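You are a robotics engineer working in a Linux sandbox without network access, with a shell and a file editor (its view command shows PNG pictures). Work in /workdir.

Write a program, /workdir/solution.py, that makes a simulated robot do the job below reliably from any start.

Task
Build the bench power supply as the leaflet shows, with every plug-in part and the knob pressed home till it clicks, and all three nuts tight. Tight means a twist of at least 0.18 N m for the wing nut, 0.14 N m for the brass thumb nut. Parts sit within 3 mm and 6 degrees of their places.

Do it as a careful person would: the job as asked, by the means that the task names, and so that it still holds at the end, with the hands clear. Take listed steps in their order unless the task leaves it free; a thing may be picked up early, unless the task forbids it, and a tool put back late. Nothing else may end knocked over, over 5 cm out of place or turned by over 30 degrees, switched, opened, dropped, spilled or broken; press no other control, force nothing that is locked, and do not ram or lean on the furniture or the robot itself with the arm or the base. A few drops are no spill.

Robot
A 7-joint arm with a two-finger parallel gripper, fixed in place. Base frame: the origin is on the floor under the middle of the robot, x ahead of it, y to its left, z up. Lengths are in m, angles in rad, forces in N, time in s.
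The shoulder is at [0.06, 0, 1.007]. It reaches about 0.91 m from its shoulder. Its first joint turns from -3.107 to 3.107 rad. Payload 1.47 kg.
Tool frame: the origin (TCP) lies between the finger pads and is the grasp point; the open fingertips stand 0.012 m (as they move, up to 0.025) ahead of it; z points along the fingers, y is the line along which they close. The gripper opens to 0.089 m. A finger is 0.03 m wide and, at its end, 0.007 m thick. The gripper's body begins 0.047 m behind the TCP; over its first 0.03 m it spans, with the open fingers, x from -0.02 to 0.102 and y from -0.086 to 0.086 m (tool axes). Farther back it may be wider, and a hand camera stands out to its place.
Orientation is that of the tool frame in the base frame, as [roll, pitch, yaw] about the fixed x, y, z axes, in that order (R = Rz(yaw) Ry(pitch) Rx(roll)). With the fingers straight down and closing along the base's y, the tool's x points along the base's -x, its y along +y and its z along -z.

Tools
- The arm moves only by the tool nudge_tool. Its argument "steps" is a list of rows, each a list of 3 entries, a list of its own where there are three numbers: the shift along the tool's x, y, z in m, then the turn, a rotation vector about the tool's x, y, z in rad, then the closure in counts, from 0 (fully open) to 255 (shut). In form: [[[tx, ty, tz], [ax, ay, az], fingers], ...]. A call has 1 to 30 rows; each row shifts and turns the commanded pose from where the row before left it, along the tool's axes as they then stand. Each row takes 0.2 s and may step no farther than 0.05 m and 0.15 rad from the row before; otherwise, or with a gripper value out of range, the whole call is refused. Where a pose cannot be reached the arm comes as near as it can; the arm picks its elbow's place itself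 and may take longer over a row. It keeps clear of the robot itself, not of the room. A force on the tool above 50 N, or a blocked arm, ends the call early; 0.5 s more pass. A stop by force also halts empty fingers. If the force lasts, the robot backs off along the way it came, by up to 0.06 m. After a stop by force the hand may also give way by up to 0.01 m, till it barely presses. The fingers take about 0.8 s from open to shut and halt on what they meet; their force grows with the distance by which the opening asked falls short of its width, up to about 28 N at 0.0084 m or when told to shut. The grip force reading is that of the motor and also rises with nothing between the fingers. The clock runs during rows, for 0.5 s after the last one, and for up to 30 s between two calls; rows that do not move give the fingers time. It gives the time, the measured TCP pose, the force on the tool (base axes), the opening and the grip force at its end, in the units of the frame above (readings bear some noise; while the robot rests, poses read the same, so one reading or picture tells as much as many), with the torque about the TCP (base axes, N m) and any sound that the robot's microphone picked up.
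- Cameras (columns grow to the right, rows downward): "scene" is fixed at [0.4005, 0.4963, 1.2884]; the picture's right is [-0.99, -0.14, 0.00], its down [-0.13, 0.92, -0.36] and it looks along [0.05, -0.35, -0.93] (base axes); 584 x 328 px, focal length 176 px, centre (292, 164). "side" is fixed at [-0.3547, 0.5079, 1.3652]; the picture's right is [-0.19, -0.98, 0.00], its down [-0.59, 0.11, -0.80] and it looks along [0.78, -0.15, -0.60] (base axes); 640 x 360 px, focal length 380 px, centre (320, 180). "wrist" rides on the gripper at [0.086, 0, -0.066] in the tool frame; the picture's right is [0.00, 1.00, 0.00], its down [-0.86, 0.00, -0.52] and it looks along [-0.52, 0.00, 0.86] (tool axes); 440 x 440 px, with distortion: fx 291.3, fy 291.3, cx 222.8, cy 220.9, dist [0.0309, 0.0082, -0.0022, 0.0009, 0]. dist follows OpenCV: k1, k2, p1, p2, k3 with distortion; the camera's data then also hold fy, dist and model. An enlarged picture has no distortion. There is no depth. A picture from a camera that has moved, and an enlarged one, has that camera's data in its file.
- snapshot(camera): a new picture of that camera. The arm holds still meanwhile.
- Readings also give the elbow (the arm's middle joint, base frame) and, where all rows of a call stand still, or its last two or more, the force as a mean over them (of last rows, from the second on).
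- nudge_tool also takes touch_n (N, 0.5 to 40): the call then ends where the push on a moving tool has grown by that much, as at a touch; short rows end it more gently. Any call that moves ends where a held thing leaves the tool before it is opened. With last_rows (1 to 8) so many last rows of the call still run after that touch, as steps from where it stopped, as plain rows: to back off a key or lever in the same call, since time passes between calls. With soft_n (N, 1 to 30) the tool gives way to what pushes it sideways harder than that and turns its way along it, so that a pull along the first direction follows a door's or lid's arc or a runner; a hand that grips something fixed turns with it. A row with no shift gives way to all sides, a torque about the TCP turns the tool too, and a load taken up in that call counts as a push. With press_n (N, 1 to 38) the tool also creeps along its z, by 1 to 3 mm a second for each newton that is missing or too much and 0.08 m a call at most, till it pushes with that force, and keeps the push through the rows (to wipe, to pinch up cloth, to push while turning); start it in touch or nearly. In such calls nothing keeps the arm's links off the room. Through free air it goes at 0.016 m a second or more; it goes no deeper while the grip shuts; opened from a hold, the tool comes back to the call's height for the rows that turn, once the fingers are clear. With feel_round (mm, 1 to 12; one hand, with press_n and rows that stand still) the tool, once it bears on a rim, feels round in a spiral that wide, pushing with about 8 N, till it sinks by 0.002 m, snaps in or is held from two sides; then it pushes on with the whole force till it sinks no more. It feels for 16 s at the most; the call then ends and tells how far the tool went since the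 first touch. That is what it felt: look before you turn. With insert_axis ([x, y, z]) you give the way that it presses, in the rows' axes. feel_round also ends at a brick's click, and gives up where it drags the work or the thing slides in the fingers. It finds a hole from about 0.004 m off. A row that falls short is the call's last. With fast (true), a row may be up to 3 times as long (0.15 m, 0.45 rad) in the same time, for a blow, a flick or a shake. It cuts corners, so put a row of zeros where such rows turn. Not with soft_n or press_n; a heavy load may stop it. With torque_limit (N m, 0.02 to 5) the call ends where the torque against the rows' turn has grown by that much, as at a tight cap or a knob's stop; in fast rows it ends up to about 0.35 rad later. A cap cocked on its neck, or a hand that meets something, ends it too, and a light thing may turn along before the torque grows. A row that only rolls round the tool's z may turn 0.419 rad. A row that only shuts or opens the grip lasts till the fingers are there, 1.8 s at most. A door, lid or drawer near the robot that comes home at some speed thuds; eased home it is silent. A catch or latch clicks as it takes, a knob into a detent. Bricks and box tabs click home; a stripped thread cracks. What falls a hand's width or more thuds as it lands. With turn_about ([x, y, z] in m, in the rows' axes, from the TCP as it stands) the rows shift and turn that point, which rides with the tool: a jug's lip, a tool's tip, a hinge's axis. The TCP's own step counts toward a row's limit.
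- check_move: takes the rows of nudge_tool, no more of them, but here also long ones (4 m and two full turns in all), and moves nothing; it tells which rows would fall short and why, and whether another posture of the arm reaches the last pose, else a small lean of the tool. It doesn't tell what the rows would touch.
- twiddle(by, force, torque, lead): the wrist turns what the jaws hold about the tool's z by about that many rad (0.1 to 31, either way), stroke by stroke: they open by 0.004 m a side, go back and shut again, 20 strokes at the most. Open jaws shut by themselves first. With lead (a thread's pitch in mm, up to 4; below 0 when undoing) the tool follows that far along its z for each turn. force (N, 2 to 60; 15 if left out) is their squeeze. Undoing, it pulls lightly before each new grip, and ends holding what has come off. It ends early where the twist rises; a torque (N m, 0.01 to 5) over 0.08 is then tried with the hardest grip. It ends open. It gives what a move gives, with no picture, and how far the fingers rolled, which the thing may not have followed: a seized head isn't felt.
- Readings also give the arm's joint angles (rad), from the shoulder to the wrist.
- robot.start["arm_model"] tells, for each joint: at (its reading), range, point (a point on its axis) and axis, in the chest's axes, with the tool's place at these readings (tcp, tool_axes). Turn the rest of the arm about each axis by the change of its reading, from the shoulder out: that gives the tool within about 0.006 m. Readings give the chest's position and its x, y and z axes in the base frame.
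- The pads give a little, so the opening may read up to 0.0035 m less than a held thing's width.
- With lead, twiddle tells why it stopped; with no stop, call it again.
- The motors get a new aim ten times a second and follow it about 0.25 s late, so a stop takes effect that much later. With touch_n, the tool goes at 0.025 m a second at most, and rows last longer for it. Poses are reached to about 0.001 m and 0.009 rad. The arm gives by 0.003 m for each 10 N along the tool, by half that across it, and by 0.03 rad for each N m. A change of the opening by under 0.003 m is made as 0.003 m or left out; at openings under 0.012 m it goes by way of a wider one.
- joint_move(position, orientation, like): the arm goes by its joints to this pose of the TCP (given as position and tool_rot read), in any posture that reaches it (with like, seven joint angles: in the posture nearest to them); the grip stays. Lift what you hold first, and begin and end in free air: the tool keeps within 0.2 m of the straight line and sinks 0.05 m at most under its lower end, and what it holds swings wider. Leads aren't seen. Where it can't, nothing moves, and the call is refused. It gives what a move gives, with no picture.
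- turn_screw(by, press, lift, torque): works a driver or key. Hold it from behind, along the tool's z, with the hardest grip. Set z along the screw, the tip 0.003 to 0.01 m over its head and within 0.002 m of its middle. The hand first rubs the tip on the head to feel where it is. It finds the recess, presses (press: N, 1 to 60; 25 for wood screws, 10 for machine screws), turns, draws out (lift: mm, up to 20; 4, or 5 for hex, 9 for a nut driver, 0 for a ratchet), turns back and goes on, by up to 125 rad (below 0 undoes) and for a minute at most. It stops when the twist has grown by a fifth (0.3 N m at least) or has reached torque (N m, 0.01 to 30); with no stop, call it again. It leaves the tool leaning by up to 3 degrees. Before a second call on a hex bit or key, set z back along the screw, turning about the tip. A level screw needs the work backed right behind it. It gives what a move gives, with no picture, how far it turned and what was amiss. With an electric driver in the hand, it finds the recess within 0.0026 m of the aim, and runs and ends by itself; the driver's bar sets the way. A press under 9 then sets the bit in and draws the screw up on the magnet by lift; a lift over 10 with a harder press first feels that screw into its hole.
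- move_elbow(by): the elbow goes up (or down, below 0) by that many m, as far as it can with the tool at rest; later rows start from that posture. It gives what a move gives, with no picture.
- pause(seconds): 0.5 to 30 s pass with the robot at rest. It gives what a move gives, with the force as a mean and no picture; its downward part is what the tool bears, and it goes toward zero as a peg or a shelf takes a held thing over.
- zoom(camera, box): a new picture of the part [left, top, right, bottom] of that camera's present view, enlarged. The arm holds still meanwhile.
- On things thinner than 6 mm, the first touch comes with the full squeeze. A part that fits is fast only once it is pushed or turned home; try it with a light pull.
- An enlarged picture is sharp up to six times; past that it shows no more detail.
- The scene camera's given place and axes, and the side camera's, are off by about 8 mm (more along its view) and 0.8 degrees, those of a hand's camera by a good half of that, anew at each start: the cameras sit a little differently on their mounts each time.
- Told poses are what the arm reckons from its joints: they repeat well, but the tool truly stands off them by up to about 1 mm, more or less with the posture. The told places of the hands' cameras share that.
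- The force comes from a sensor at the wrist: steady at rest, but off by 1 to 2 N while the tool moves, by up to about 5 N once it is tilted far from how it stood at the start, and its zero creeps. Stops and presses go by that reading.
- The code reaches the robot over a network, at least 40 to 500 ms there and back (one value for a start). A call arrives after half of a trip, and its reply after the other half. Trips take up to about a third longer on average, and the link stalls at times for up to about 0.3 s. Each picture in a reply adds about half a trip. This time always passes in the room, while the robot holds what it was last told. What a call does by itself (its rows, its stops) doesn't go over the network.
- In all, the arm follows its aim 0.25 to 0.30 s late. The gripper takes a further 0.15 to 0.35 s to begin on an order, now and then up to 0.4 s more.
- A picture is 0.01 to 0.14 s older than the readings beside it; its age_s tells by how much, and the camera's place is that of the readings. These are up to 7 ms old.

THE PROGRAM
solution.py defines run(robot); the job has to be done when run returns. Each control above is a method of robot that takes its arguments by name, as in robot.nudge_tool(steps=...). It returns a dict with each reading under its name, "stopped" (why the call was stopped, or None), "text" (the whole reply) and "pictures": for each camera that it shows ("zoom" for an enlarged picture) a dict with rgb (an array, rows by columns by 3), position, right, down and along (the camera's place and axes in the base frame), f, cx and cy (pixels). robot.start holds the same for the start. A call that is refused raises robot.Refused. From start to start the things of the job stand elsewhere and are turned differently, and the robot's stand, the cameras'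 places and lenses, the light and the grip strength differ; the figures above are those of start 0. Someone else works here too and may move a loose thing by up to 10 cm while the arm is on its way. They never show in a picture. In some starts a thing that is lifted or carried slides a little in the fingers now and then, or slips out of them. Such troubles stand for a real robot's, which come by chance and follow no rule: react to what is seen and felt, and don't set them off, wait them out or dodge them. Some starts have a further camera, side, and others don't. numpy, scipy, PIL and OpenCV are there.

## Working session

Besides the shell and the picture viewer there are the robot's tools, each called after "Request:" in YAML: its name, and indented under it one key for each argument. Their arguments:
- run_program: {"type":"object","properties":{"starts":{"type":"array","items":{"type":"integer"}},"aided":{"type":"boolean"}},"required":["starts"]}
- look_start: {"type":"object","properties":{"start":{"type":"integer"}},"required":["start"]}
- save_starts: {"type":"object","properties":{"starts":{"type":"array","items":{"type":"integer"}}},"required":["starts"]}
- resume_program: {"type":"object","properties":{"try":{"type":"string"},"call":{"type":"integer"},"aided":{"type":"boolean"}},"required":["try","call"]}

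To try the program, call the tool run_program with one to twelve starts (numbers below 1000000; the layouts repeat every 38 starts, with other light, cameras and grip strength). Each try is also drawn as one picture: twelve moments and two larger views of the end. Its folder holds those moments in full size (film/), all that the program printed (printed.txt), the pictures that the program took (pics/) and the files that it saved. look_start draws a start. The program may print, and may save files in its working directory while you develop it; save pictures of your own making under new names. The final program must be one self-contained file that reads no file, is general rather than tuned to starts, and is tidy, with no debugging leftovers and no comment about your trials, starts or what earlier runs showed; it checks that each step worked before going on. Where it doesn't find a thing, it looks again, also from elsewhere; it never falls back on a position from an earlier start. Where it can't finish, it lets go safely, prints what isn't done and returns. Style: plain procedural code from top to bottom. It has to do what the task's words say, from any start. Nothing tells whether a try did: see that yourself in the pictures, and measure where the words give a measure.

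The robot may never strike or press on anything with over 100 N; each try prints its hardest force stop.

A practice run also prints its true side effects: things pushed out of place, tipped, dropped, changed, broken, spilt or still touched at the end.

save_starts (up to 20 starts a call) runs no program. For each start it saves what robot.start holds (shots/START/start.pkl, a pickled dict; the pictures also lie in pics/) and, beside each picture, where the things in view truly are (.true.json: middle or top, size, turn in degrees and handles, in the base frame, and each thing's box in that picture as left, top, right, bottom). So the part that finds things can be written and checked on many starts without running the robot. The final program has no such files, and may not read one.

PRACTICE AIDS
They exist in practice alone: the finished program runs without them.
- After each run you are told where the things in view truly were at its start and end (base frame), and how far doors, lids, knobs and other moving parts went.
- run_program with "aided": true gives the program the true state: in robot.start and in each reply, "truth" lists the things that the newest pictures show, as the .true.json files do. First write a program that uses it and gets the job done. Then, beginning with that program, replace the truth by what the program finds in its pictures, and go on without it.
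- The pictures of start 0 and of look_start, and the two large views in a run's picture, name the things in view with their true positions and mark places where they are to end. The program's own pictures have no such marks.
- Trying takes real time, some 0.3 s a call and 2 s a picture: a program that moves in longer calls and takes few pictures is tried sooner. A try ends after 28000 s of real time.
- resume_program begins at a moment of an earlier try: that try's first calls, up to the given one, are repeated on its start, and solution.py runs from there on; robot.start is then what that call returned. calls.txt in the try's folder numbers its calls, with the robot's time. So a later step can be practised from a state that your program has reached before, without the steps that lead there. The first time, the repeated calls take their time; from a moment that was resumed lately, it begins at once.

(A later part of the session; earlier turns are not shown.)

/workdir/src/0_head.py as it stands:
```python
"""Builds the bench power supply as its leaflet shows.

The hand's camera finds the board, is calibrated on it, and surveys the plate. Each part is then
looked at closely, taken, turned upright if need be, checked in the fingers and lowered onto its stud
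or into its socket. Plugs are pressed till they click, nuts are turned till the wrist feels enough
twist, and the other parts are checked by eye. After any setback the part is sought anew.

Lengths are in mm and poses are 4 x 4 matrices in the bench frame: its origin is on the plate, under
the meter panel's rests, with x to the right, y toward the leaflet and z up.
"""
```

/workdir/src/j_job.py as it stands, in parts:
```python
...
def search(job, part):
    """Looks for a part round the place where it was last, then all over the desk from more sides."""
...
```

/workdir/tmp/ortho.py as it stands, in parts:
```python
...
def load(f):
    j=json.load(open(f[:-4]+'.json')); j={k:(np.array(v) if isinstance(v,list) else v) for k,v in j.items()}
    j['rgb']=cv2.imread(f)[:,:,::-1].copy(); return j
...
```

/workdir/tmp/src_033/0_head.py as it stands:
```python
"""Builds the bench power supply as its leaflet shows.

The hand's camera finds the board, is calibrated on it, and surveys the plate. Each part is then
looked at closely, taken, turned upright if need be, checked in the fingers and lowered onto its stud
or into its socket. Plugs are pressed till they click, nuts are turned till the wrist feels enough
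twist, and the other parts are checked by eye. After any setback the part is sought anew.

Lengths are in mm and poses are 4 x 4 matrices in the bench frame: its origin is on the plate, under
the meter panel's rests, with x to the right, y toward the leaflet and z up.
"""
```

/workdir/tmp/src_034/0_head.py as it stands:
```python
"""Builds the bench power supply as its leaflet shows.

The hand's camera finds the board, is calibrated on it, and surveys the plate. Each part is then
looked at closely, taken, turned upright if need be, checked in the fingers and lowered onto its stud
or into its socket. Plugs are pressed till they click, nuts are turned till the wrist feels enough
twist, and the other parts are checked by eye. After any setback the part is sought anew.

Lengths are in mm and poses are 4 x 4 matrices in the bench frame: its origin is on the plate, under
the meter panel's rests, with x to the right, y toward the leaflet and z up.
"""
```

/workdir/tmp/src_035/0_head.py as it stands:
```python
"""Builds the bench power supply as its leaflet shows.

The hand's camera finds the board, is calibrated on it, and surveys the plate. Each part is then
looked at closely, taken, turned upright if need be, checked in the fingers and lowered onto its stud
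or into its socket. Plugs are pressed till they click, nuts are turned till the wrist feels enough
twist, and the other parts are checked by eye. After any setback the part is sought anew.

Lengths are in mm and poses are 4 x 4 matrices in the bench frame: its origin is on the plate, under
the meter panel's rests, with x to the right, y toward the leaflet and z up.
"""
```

View /workdir/tmp/t.png

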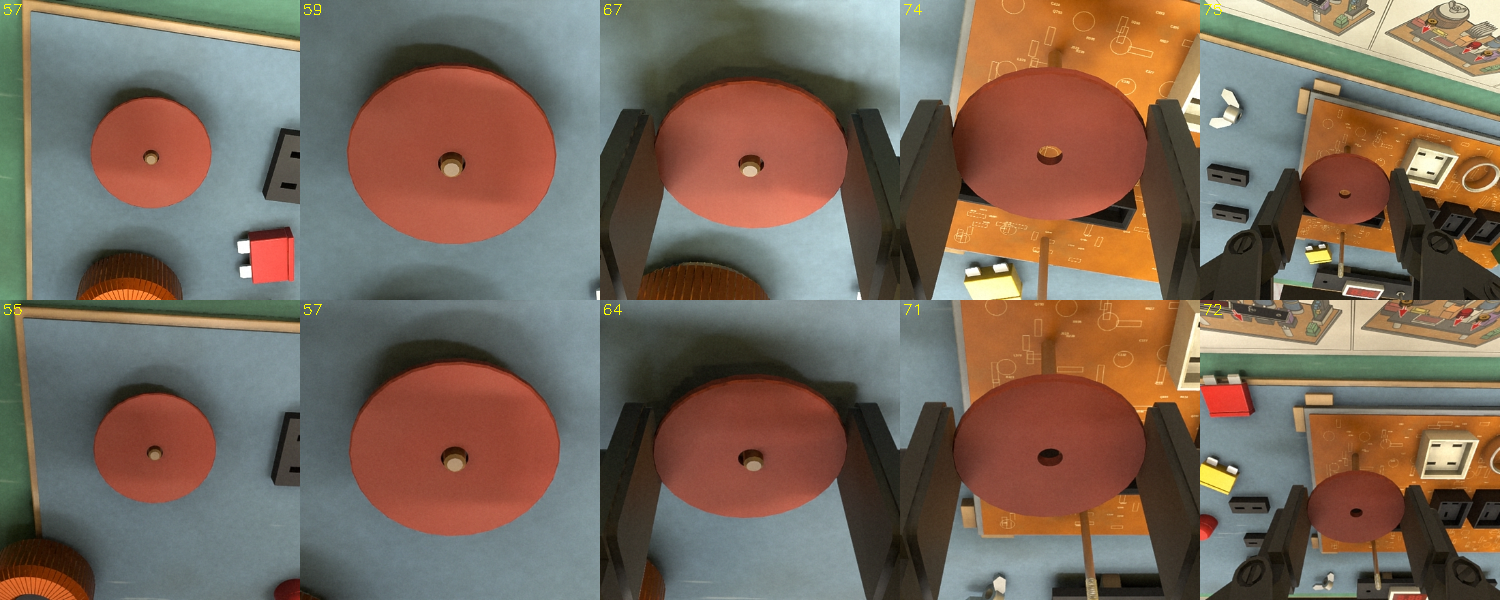

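```bash
cd /workdir && python - <<'E'
import cv2,numpy as np,glob,os,json,pickle
rows=[]
for run,a in (('035_start56',74),('035_start67',71)):
    fs=[(n,f) for n,f in sorted((int(os.path.basename(f).split('_')[0]),f) for f in glob.glob(f'runs/{run}/pics/*_zoom.png')) if n>=a]
    ims=[]
    for n,f in fs[:6]:
        im=cv2.resize(cv2.imread(f),(250,250)); cv2.putText(im,str(n),(2,14),0,0.5,(0,255,255),1); ims.append(im); print(run,n,json.load(open(f[:-3]+'json'))['position'],json.load(open(f[:-3]+'json'))['along'])
    rows.append(np.hstack(ims))
cv2.imwrite('tmp/t.png',np.vstack(rows))
E
sed -n 68,100p runs/035_start67/calls.txt | awk '{printf "%s:%s:%s ", $1,$2,substr($4,1,1)}'; grep -H -A14 -B12 "SLID rubber" runs/03[34]_start*/log.txt | sed -E 's/\[ +/[/g; s/ +\]/]/g; s/ +/ /g; s/runs.//; s/.log.txt//' | grep -v -E "review|search" | cut -c1-170 | head -44
```

```text
035_start56 74 [0.6379, 0.1998, 0.9077] [-0.494, -0.1249, -0.8604]
035_start56 75 [0.6379, 0.1998, 0.9078] [-0.494, -0.1248, -0.8605]
035_start56 90 [0.6378, 0.1996, 0.9076] [-0.4892, -0.1315, -0.8622]
035_start56 103 [0.4664, 0.2069, 1.1528] [-0.3356, 0.2076, -0.9189]
035_start56 104 [0.4664, 0.2069, 1.1529] [-0.3354, 0.2077, -0.9189]
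035_start56 105 [0.4665, 0.2069, 1.153] [-0.3354, 0.2077, -0.9189]
035_start67 71 [0.6344, 0.0792, 0.9056] [-0.5137, -0.0086, -0.858]
035_start67 72 [0.6345, 0.0792, 0.9058] [-0.5134, -0.0086, -0.8581]
035_start67 87 [0.6344, 0.0786, 0.9053] [-0.5169, -0.0059, -0.856]
035_start67 103 [0.3035, -0.3502, 1.1519] [0.0399, 0.2332, -0.9716]
035_start67 104 [0.3035, -0.3503, 1.1519] [0.0399, 0.2331, -0.9717]
035_start67 105 [0.3036, -0.3503, 1.152] [0.04, 0.233, -0.9717]
68:97.1:n 69:114.5:n 70:116.1:n 71:118.1:n 72:118.2:c 73:119.2:n 74:120.2:n 75:120.3:z 76:123.2:n 77:123.3:c 78:124.3:n 79:128.6:n 80:129.8:n 81:131.7:n 82:132.7:n 83:133.9:n 84:137.6:n 85:138.7:n 86:141.5:j 87:143.4:n 88:143.4:z 89:143.5:z 90:143.7:z 91:143.8:z 92:145.8:j 93:145.9:z 94:146.0:z 95:146.1:z 96:146.2:z 97:150.4:j 98:150.4:z 99:151.7:n 100:151.8:z 033_start70- 140 ref rubber pad c0.00 e0.77 [-340.21 209.38 11.63] up [0. 0. 1.] [-0.21 0.29 -0.21] [-0.01 -0. -0.]
033_start70- 141 creep 0 [-0.02 0.08 0.08] [0.29 0.01 -0.06] [-0.2, 0.3, 0.3] None
033_start70- 146 held rubber pad c0.00 e0.92 [-97.26 208.77 70.22] up [-0. 0. 1.] [-0.08 -0.07 -0.08] [-0.03 -0. 0.]
033_start70- 147 local [-0.13 0.7 0.69] [-0. -0. -0.06] 519 671
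033_start70- 149 creep 49.05 [-0.05 0.2 0.17] [0.12 0.14 -0.2] [-0.2, 0.4, 0.4] None
033_start70- 150 creep 47 [0.09 0.49 0.22] [0.12 0.14 -0.2] [-0.1, 0.6, 0.4] None
033_start70- 151 creep 4.0 [0.09 0.2 40.42] [0. 0.14 -0.2] [-0.4, 0.0, 0.4] stopped in row 3: the for
033_start70- 152 creep 4.0 [0.02 1.26 35.32] [0.4 0.14 -0.2] [1.4, 2.0, -1.4] stopped in row 5: the for
033_start70- 153 press 9 {'feel_round': 2.0} [-97.45 210.63 43.52] aim [0. 0. 0.] [0.5, 1.0, 0.2] [-0.02, -0.01, 0.0] 0.052 ['the tool went since the first touch: [0.0, -
033_start70- 154 ease [-97.45 210.77 43.62] aim [0. -0.14 -0.] [-0.4, -0.3, 2.8] [-0.04, 0.01, 0.0] 0.052 []
033_start70- 154 in 0 30.92 drop 4.0 [-0.05 1.48]
033_start70- 155 creep 0 [0.43 -0.28 -1.13] [0.2 0.2 -0.04] [-0.1, 0.4, 0.1] None
033_start70: 159 SLID rubber pad c0.00 e0.47 [-97.17 206.22 79.61] up [-0.01 -0.36 0.93] [-2.1 -0.14 -9.03] [-0. -21.56 0.]
033_start70- 159 SETBACK rubber pad the rubber pad has slid too far in the fingers 
033_start70- 159 CHECKPOINT setback clock 164 cpu 64 real 494 mem 255
033_start70- 160 creep 0 [-0.55 0.55 -0.58] [-0.34 -0.4 -0.] [-0.1, 0.5, 0.1] None
033_start70- 165 creep 5 [-0.45 0.79 11.72] [-0.16 0.08 0.12] [-0.3, 0.5, 0.6] stopped in row 6: the for
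033_start70- 166 creep 5 [-0.66 0.72 11.62] [-0.16 0.08 0.12] [-0.6, 0.4, 1.5] stopped in row 3: the for
033_start70- 166 down 16.62 True
033_start70- 166 SETBACK in let_go the rubber pad met something 17 mm above the plate
033_start70- 168 creep 0 [0.71 -0.42 -0.16] [-0.03 0.1 0.04] [-0.3, 0.6, 0.3] None
033_start70- 180 move rubber pad mount 0.17 0 0 w 54 drop 4.0 [61. 61.] tcp in part [0. 0. 21.21] to [-97.21 208.8 12.01]
033_start70- 184 close rubber pad c0.94 e0.87 [-150.05 -7.09 1.53] up [0. -0. 1.] [-0.42 0.08 0.18] [-0. -0. 14.21]
033_start70- 184 move rubber pad mount 0.17 0 0 w 54 drop 4.0 [61. 61.] tcp in part [0. 0. 21.21] to [-97.21 208.8 12.01]
033_start70- 186 creep 7.244999999999997 [0.04 0.25 0.66] [0.21 0.1 0.02] [-0.2, 0.5, 0.2] None
--
034_start51- 56 ref rubber pad c0.00 e0.74 [-341.67 208.61 11.42] up [-0.01 0.02 1.] [-0.2 -0.14 -0.2] [0.04 -0. 0.] 
034_start51- 57 creep 0 [-0.56 -0.25 0.87] [-0.15 -0.22 -0.11] [0.3, -0.1, -0.3] None
034_start51- 62 held rubber pad c0.00 e0.86 [-98.53 208.62 69.95] up [-0. -0. 1.] [0.09 0.04 0.09] [0.01 -0. -0.] 
034_start51- 63 local [0.09 -0.4 -0.34] [0. -0. -0.02] 588 723
034_start51- 65 creep 49.05 [-0.06 -0.03 -0.63] [-0.09 0.17 -0.07] [0.5, 0.0, -0.2] None
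034_start51- 66 creep 47 [-0.16 0.27 -0.28] [-0.09 0.17 -0.07] [0.6, -0.1, -0.1] None
034_start51- 67 creep 4.0 [-0.26 0.37 40.82] [-0.09 0.17 -0.07] [0.2, -0.5, 0.3] stopped in row 3: the for
034_start51- 68 creep 4.0 [0.14 1.57 35.22] [0.02 0.17 -0.07] [3.9, -0.2, -2.3] stopped in row 5: the for
034_start51- 69 press 9 {'feel_round': 2.0} [-97.46 209.64 37.17] aim [0. 0. 0.] [1.4, 0.3, -0.3] [-0.01, -0.01, 0.01] 0.0515 ['the tool went since the first touch: [-0.0
034_start51- 70 ease [-97.56 209.68 37.28] aim [0.1 -0. 0.] [-0.6, -0.5, 2.5] [0.02, 0.01, 0.01] 0.0515 []
034_start51- 70 in 0 25.62 drop 4.0 [0.13 0.96]
034_start51- 71 creep 0 [0. -0.2 -1.03] [-0.26 0.06 -0.01] [0.2, -0.3, -0.4] None
034_start51: 75 SLID rubber pad c0.00 e0.56 [-98.14 205.39 81.19] up [-0. -0.39 0.92] [-3.35 -0.08 -10.66] [-0.01 -22.88 0.] 
034_start51- 75 SETBACK rubber pad the rubber pad has slid too far in the fingers 
034_start51- 75 CHECKPOINT setback clock 112 cpu 45 real 287 mem 251
034_start51- 76 creep 0 [-0.43 0.3 0.07] [0.11 -0. -0.] [0.1, -0.2, -0.4] None
034_start51- 81 creep 5 [-0.02 -0.18 11.37] [0.05 0.13 0.17] [0.2, -0.2, 0.4] stopped in row 6: the for
034_start51- 82 creep 5 [0.08 -0.28 11.37] [0.05 0.13 0.17] [0.3, -0.3, 0.2] stopped in row 3: the for
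```

```bash
cd /workdir && python - <<'E'
import glob,re
for f in sorted(glob.glob('runs/03[0-4]_start*/log.txt')):
    L=open(f).read().split('\n')
    for i,l in enumerate(L):
        if 'held rubber pad' in l:
            seq=[]
            for m in L[i+1:i+10]:
                if ' in ' in m and 'drop' in m: seq.append('IN '+m.split(' in ')[1].split('drop')[0]); break
                g=re.search(r'creep (\S+) \[\s*(\S+)\s+(\S+)\s+(\S+?)\s*\].*\] (\w+)',m)
                if g and float(g.group(1))<48: seq.append('(%s %s %.1f%s)'%(g.group(2),g.group(3),float(g.group(1))+float(g.group(4)),'' if g.group(5)=='None' else '!'))
                if 'press' in m: seq.append('P')
                if 'local' in m: seq.append(re.sub(r' +',' ',m.split('local')[1].split(']')[0]))
            if '!' in ''.join(seq[:3]) and float(seq[2].split()[-1][:-2])>8: print(f[5:16],*seq)
print(len(glob.glob('runs/03[0-4]_start*/log.txt')))
E
```

```text
030_start22  [ 0.27 -0.06 -0.06 (0.02 0.08 46.7) (0.02 0.08 45.0!) (-0.11 0.21 4.0) IN 0 4.04 
030_start26  [ 0.26 -0.3 -0.09 (0.7 0.17 46.5) (0.5 0.67 45.0!) (0.1 -0.33 4.9) IN 0 4.9 
030_start27  [ 0.24 -0.08 -0.13 (0.04 0.29 46.8) (-0.17 0.65 44.5!) (0.46 0.01 4.0) IN 0 4.01 
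031_start32  [ 0.13 -0.4 0.42 (0.93 -0.46 47.1) (-0.82 0.46 23.6!) (-0.31 0.54 4.3) IN 0 4.33 
031_start34  [ 0.08 -0.21 -0.22 (0.43 0.58 47.5) (0.23 0.48 44.1!) (-0.07 1.08 41.2!) P IN 0 38.64 
031_start46  [ 0.08 -0.03 0.17 (-1.03 -0.26 46.5) (-0.95 -0.19 44.6!) (-0.95 0.09 44.3!) P IN 0 2.77 
031_start47  [0.33 0.12 0.07 (-0.12 0.13 46.8) (0.16 0.41 9.2!) (0.87 -0.3 3.9) IN 0 3.91 
031_start58  [ 0.09 0.28 -0.02 (0.15 0.32 47.5) (-0.13 0.18 44.6!) (0.07 -0.32 4.0) IN 0 3.99 
031_start69  [0.21 0.47 0.02 (-0.12 0.11 46.8) (-0.04 0.18 44.1!) (-0.04 0.18 4.7) IN 0 4.72 
033_start59  [-0.31 0.22 0.38 (-0.21 0.44 46.9) (-0.14 0.22 43.7!) (0.12 -0.06 4.7) IN 0 4.7 
033_start60  [-0.45 -0.39 0.14 (0.29 -0.08 46.8) (0.15 0.2 44.5!) (0.3 0.06 3.6) IN 0 3.64 
033_start65  [-0.11 0.17 0.28 (-0.27 0.02 46.5) (-0.06 0.23 44.1!) (0.11 0.23 3.2) IN 0 3.25 
033_start70  [-0.13 0.7 0.69 (0.09 0.49 47.2) (0.09 0.2 44.4!) (0.02 1.26 39.3!) P IN 0 30.92 
033_start70  [-0.17 0.37 0.66 (0.14 -0.03 47.1) (0.14 -0.03 44.0!) (-0. -0.17 4.9) IN 0 4.92 
033_start72  [-0.25 -0.49 0.25 (-0.37 0.45 47.5) (-0.47 0.65 44.7!) (-0.47 1.15 43.4!) P IN 0 3.86 
033_start75  [-0.18 0.09 0.08 (0.11 0.38 46.6) (-0.03 0.38 44.6!) (-0.17 0.52 44.3!) P IN 0 2.04 
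034_start40  [0.19 0.46 0.04 (0.26 0.43 47.0) (-0.17 0.72 44.3!) (-0.3 0.01 3.9) IN 0 3.91 
034_start41  [ 0.34 -0.18 0.26 (-0.01 0.45 47.4) (0.2 0.24 44.1!) (-0.19 -0.12 4.7) IN 0 4.66 
034_start51  [ 0.09 -0.4 -0.34 (-0.16 0.27 46.7) (-0.26 0.37 44.8!) (0.14 1.57 39.2!) P IN 0 25.62 
034_start99  [ 0.03 -0.33 -0.15 (0.21 0.09 47.2) (0.21 0.39 44.6!) (-0.22 0.08 4.1) IN 0 4.13 
50
```

```bash
cd /workdir; ls; ls src; wc -l src/*; cat final.py
```

```text
build.sh
final.py
pics
runs
shots
solution.py
src
start0
tmp
0_head.py
a_geom.py
b_models.py
c_edges.py
d_find.py
e_arm.py
f_look.py
g_plan.py
h_hand.py
i_mount.py
j_job.py
y_debug.py
z_arm.py
z_dev.py
z_exp.py
z_main.py
z_survey.py
    10 src/0_head.py
   161 src/a_geom.py
   309 src/b_models.py
   161 src/c_edges.py
   363 src/d_find.py
   232 src/e_arm.py
   253 src/f_look.py
   258 src/g_plan.py
   250 src/h_hand.py
   229 src/i_mount.py
   125 src/j_job.py
    69 src/y_debug.py
    21 src/z_arm.py
    51 src/z_dev.py
    49 src/z_exp.py
    13 src/z_main.py
    10 src/z_survey.py
  2564 total
# makes the tidy single file from the sources
import glob,re,ast,sys
src=open('src/0_head.py').read()+''.join(open(f).read() for f in sorted(glob.glob('src/[a-x]_*.py')))+open('src/z_main.py').read()
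out=[l for l in src.split('\n') if not re.match(r'\s*(for f in finds: )?debug(_\w+)?\(',l)]
text='\n'.join(out)
assert 'debug' not in text, [l for l in out if 'debug' in l]
tree=ast.parse(text)
open(sys.argv[1] if len(sys.argv)>1 else 'solution.py','w').write(text)
names=[n.id for n in ast.walk(tree) if isinstance(n,ast.Name) and isinstance(n.ctx,ast.Load)]
for n in tree.body:
    tops=[n.name] if isinstance(n,(ast.FunctionDef,ast.ClassDef)) else [t.id for x in n.targets for t in ast.walk(x) if isinstance(t,ast.Name)] if isinstance(n,ast.Assign) else []
    for t in tops:
        if t not in names and t!='run': print('unused global',t)
    if isinstance(n,ast.FunctionDef):
        used={x.id for x in ast.walk(n) if isinstance(x,ast.Name) and isinstance(x.ctx,ast.Load)}
        made={x.id for x in ast.walk(n) if isinstance(x,ast.Name) and isinstance(x.ctx,ast.Store)}|{a.arg for x in ast.walk(n) if isinstance(x,ast.arguments) for a in x.args}
        if made-used-{'_'}: print('unused in',n.name,made-used-{'_'})
import builtins,symtable
def walk(t):
    for s in t.get_symbols():
        if s.is_global() and s.is_referenced() and s.get_name() not in G and not hasattr(builtins,s.get_name()): print('undefined',s.get_name(),'in',t.get_name())
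    for c in t.get_children(): walk(c)
top=symtable.symtable(text,'x','exec'); G={s.get_name() for s in top.get_symbols() if s.is_assigned() or s.is_imported() or s.is_namespace()}; walk(top)
print(len(out),'lines; longest',max(map(len,out)),'; over 120:',sum(len(l)>120 for l in out))
```

```bash
cd /workdir; cat src/0_head.py; cat src/f_look.py
```

```text
"""Builds the bench power supply as its leaflet shows.

The hand's camera finds the board, is calibrated on it, and surveys the plate. Each part is then
looked at closely, taken, turned upright if need be, checked in the fingers and lowered onto its stud
or into its socket. Plugs are pressed till they click, nuts are turned till the wrist feels enough
twist, and the other parts are checked by eye. After any setback the part is sought anew.

Lengths are in mm and poses are 4 x 4 matrices in the bench frame: its origin is on the plate, under
the meter panel's rests, with x to the right, y toward the leaflet and z up.
"""


# ---------------------------------------------------------------- looking

def camera_of(job, told):
    return inverse(job['bench']) @ told @ job['mount']


def make_view(job, picture, distance):
    axes = Rotation.from_matrix(np.array([picture['right'], picture['down'], picture['along']]).T)
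    told = frame(np.array(picture['position']) * 1000, axes.as_matrix())
    gap = job['reply']['finger_gap'] * 1000
    return dict(rgb=picture['rgb'], f=picture['f'], told=told, range=distance, camera=camera_of(job, told),
                centre=np.array([picture['cx'], picture['cy']]) - 0.5,
                screens=moved(finger_solids(gap), tool_pose(job)))


def look(job, target=None, radius=None):
    """An enlarged picture of the hand's camera, of all within the radius round the target."""
    lens = job['lens']
    size = lens['rgb'].shape[0]
    half, middle, distance = size / 2, np.array([size, size]) / 2, 450.0
    if target is not None:
        x, y, z = apply(inverse(tool_pose(job) @ LENS @ job['mount']), target)
        distance = float(np.linalg.norm([x, y, z]))
        half = np.clip(lens['f'] * radius * distance / z ** 2, size / 12, half)
        middle = np.clip(np.array([x, y]) * lens['f'] / z + [lens['cx'], lens['cy']], half, size - half)
    (left, top), side = (middle - half).astype(int).tolist(), int(2 * half)
    picture = job['robot'].zoom(camera='wrist', box=[left, top, left + side, top + side])['pictures']['zoom']
    job['tool'] = shifted(job['tool'], np.array(picture['position']) * 1000 - apply(job['tool'], LENS[:3, 3]))
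    return make_view(job, picture, distance)


def viewpoint(target, eye, heading, dip=8.0):
    """The tool pose that puts the camera at the eye, on the heading's side of the hand."""
    along = unit(target - eye)
    right = unit(np.cross(along, heading))
    axes = np.array([right, np.cross(along, right), along]).T @ turn((1, 0, 0), -dip)
    return frame(eye, axes) @ inverse(LENS)


def go_to_see(job, target, distance, bearing, slant, maps, heading=None):
    """Brings the camera near the wanted line of sight; bearing 0 is from beyond the target."""
    outward = unit((target - shoulder(job)) * [1, 1, 0])
    wanted = turn(UP, bearing) @ (outward * np.sin(np.radians(slant)) + UP * np.cos(np.radians(slant)))
    side = (bearing + 180) % 360 - 180
    headings = [turn(UP, yaw) @ outward
                for yaw in (np.clip(side, -110, 110) if slant > 25 else 0, np.clip(side, -50, 50), 0)]
    for retreat in (0.0, 0.15, -0.15, 0.3, -0.3, 0.45, 0.6):
        eye = target + unit(wanted - outward * retreat) * distance
        for ahead in headings if heading is None else [heading, *headings]:
            pose = viewpoint(target, eye, ahead)
            if headroom(maps[9.0], pose, hand_points(job)) > 20 and posture(job, pose, fold=2.72) is not None:
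                with suppress(NoWay):
                    return go(job, pose, maps)
    raise Setback('no place to look from')


def oblongs_in(view):
    """Poses that the board would have if it were one of the large orange oblongs in the view, the
    neatest first. The camera's colour cast is not known yet, so several depths of orange are tried."""
    red, green, blue = np.moveaxis(blurred(view['rgb']) + 5, 2, 0)
    eye, axes, found = view['camera'][:3, 3], view['camera'][:3, :3], []
    for depth in (1.7, 2.1, 2.6, 3.2, 3.9):
        orange = ((red > depth * blue) & (red > 1.15 * green) & (green > 1.2 * blue)).astype('u1')
        orange = cv2.morphologyEx(orange, cv2.MORPH_CLOSE, np.ones((5, 5)))
        for contour in cv2.findContours(orange, cv2.RETR_EXTERNAL, cv2.CHAIN_APPROX_NONE)[0]:
            if cv2.contourArea(contour) > 5000 and within(view, contour, 2).all():
                rays = np.c_[(contour[:, 0] - view['centre']) / view['f'], np.ones(len(contour))] @ axes.T
                rim = (1000 * rays[:, :2] / -rays[:, 2:]).astype('f4')
                middle, sides, angle = cv2.minAreaRect(rim)
                place = eye + np.r_[middle, -1000] * (262 + 164) / sum(sides)
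                if 1.46 < max(sides) / min(sides) < 1.74:
                    found.append((cv2.contourArea(rim) / np.prod(sides),
                                  frame(place, turn(UP, angle + 90 * (sides[1] > sides[0])))))
    return [pose for fill, pose in sorted(found, key=lambda f: -f[0]) if fill > 0.7]


def level(pose):
    return pose[:2, 2] * 2000


def align(job, shape, pose, views, shift, yaw):
    """Fits a level shape whose pose is known to within about this shift (mm) and yaw (degrees)."""
    for view in views:
        expect(job, view, [])
    poses, scores = climb(np.array([pose] * 4), shape['middle'], lambda p: colour_scores(shape, p, views)[0],
                          shift, (0, 0, yaw), 16)
    return fit_edges(shape, poses[scores.argmax()], views, (2, 1.5, 1, 0.8), belief=level)


def move_frame(job, change, views=()):
    """Takes a pose of the bench frame as its new origin."""
    job['bench'], job['aim'] = job['bench'] @ change, inverse(change) @ job['aim']
    for view in views:
        view.update(screens=moved(view['screens'], inverse(change)), camera=camera_of(job, view['told']))
        view.pop('table', None)


def recognise_board(job, board):
    """Makes the board the origin of the bench frame, if its sockets are where they belong. The plate
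    on either side of it tells the camera's colour cast."""
    view, sockets, before, guesses = look(job, board[:3, 3], 170), job['sockets'], job['bench'], []
    beside = lattice(np.r_[-176:-146:3, 149:179:3], np.arange(-80, 81, 4), [-12])
    plate = np.median(colours_along(view, project(view, apply(board, beside))[0][None], 0.7)[0], 0) / PLATE
    job['cast'] = plate / plate[1]
    for yaw in (0, 180):
        guess = before @ board @ frame(axes=turn(UP, yaw)) @ frame(-BOARD_MIDDLE)
        move_frame(job, inverse(job['bench']) @ guess, [view])
        pose = align(job, sockets, frame(), [view], 6.0, 1.5)
        guesses.append((merit(sockets, pose, [view], [])['colour'], guess @ pose))
    share, best = max(guesses, key=lambda g: g[0])
    debug('board', [round(g[0], 2) for g in guesses])
    move_frame(job, inverse(job['bench']) @ (best if share > 0.4 else before))
    return share > 0.4


def find_bench(job):
    """Looks round from high up till the board is seen."""
    centre = shoulder(job)
    for radius, height in ((470, 260), (380, 330), (560, 220)):
        for bearing in (22, 60, -20, -65):
            outward = turn(UP, bearing) @ [1, 0, 0]
            eye = centre + outward * (radius - 60) + UP * height
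            pose = viewpoint(centre + outward * radius - UP * 250, eye, outward)
            angles = posture(job, pose, fold=2.72)
            if angles is None:
                continue
            lift = centre[2] + 80 - tool_pose(job)[2, 3]
            if lift > 0:
                travel(job, raised(tool_pose(job), lift))
            if swing_to(job, pose, angles) and any(recognise_board(job, board) for board in oblongs_in(look(job))[:3]):
                job['skyline'] = widen(job['ground'], 45)
                return
    raise Setback('the board is nowhere to be seen')


def fit_mount(job, views):
    """Finds the camera's error on its mount and the board's pose that make the views agree.
    Each view may also be shifted a little, as the arm's own error differs with its posture."""
    sockets = job['sockets']
    poses = [align(job, sockets, frame(), [view], 6.0, 1.0) for view in views]
    stiffness = np.r_[[0.2] * 3, [60] * 3, [0.2] * 3, [60] * 3, [2.0] * 3 * len(views)]
    for reach in (20.0, 3.0, 2.0, 2.0, 1.5, 1.0, 0.8):
        matches = [match_edges(sockets, p, v, min(reach, 1.0), v['screens']) for p, v in zip(poses, views)]

        def placed(x):
            return [v['camera'] @ inverse(twist(x[6:12])) @ inverse(v['camera']) @ shifted(twist(x[:6]), s)
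                    for v, s in zip(views, x[12:].reshape(-1, 3))]

        step = solve(lambda x: np.concatenate([misfit(m, p) for m, p in zip(matches, placed(x))]),
                     np.concatenate([m['strength'] * m['length'] for m in matches]), len(stiffness), reach,
                     lambda x: np.r_[x * stiffness, 20 * level(job['bench'] @ twist(x[:6]))])
        job['mount'] = job['mount'] @ twist(step[6:12])
        move_frame(job, twist(step[:6]), views)
        poses = [frame(shift) for shift in step[12:].reshape(-1, 3)]
    support = [edge_share(sockets, pose, [view]) for pose, view in zip(poses, views)]
    debug('calibrate', np.round(support, 2), np.round(job['mount'][:3, 3], 2), np.round(np.degrees(rotation_vector(job['mount'])), 2), np.round(job['bench'][:3, 3], 2), np.round(np.degrees(rotation_vector(job['bench'])), 2), np.round(np.linalg.norm(step[12:].reshape(-1, 3), axis=1), 2))
    return np.median(support) > 0.6 and np.median(np.abs(step[12:])) < 1.0


def calibrate(job):
    """Looks at the board from all sides, to learn how the camera sits on its mount."""
    maps = height_maps(job)
    for distance in (290, 320, 260):
        views = []
        for bearing, slant in ((0, 0), (100, 42), (60, 30), (180, 15), (-60, 30), (-100, 42)):
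            go_to_see(job, BOARD_MIDDLE, distance, bearing, slant, maps)
            views.append(look(job, BOARD_MIDDLE, 125))
        if fit_mount(job, views):
            return
    raise Setback('the views of the board do not agree')


def fit_plate(job, views):
    """Makes the plate the origin of the bench frame; the board has some play on it."""
    plate = align(job, job['holders'], frame(), views, 1.5, 1.0)
    plate[2, 3] = 0.0
    debug('plate', np.round(plate[:3, 3], 2), np.round(np.degrees(rotation_vector(plate)), 2), round(np.divide(*edge_support(job['holders'], plate, views)), 2))
    move_frame(job, plate, views)
    job['board'] = inverse(plate)
    job['floor'] = floor_of(job)


ZONES = np.array([(-285, 100, 0), (10, 100, 0), (325, 100, 0)], float)
FAR_ZONES = np.array([(-300, 60, 0), (0, 140, 0), (300, 140, 0), (560, 40, 0)], float)
DESK = ((-445, -78), (720, 280))

# The order in which parts are sought, the plainest first, and the stretch of x to try first.
SEARCH = {
    'meter panel': (-110, 110),
    **dict.fromkeys(['transformer', 'rubber pad', 'clamp disc', 'rectifier', 'yellow fuse', 'red fuse',
                     'knob', 'wing nut'], (-445, -100)),
    **dict.fromkeys(['regulator card', 'capacitor', 'purple relay', 'orange relay', 'white relay',
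                     'terminal block', 'thumb nut', 'spacer'], (100, 520)),
}


def survey_views(job, middle, bearings):
    """Pictures of a third of the desk, in four tiles from each of the sides."""
    maps, views = height_maps(job), []
    for bearing in bearings:
        go_to_see(job, middle, 420, bearing, 17, maps, heading=(0, 1, 0))
        views += [look(job, middle + (x, y, 0), 108) for x in (-92, 92) for y in (-92, 92)]
    return views


def convincing(job, part, found, edges=0.45):
    """Whether what was found has the part's edges and colours, and is not in the place of another."""
    if found is None or found['glimpsed'] or found['edges'] < edges:
        return False
    if found['colour'] < np.clip(0.8 - 1.5 * found['edges'], -0.4, -0.1):
        return False
    points = apply(found['pose'], part['shape']['body'])
    solids = near(solids_of(others(job, part)), points.mean(0), 100)
    on_desk = points[:, 1].mean() > DESK[0][1] and height_at(job['ground'], points.mean(0)) < 1
    return on_desk and inside(solids, points, -1.0).mean() < 0.1


def note_pose(job, part, pose):
    """Notes where a loose part is; one that seems to float or sink a little is on what is under it."""
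    gap = float(headroom(job['floor'][0], pose, bearing_points(part['shape'], pose)))
    part['pose'] = raised(pose, -gap if -2.5 < gap < 6.5 else 0)


def survey(job):
    """Finds the plate and the parts, each first on its own side and then anywhere."""
    views = [survey_views(job, middle, (-90, 90)) for middle in ZONES]
    fit_plate(job, sum(views, []))
    for anywhere in (False, True):
        for part in sorted(job['parts'], key=lambda p: list(SEARCH).index(p['name'])):
            left, right = (DESK[0][0], DESK[1][0]) if anywhere else SEARCH[part['name']]
            if part['pose'] is None:
                shown = [v for middle, some in zip(ZONES, views) if left < middle[0] < right for v in some]
                found = find_part(job, part, shown, (left, DESK[0][1]), (right, DESK[1][1]))
                debug_found('survey', job, part, found, shown)
                if convincing(job, part, found):
                    note_pose(job, part, found['pose'])
                elif not anywhere:
                    lose(part, found['pose'][:3, 3] if found else np.array([(left + right) / 2, 100, 0]))


def new_job(robot):
    """All that is known about the job. The told places of the tool and of its camera differ by an
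    offset; the camera's are the ones used."""
    ground = draw_heights(np.full(MAP_SIZE, DESK_TOP, 'f4'), GROUND + FURNITURE)
    lens, told = robot.start['pictures']['wrist'], told_pose(robot.start)
    offset = np.array(lens['position']) * 1000 - apply(told, LENS[:3, 3])
    return dict(robot=robot, reply=robot.start, arm=arm_model(robot.start), lens=lens, offset=offset,
                tool=shifted(told, offset), aim=shifted(told, offset), gap=OPEN, held=None, clicks=0,
                bench=frame(), board=frame(), mount=frame(), cast=np.ones(3), parts=make_parts(),
                sockets=make_shape(SOCKETS, 2.5, 3000), holders=make_shape(HOLDERS, 2.0, 1500),
                ground=ground, skyline=np.full(MAP_SIZE, -1e4, 'f4'), felt=[])
```

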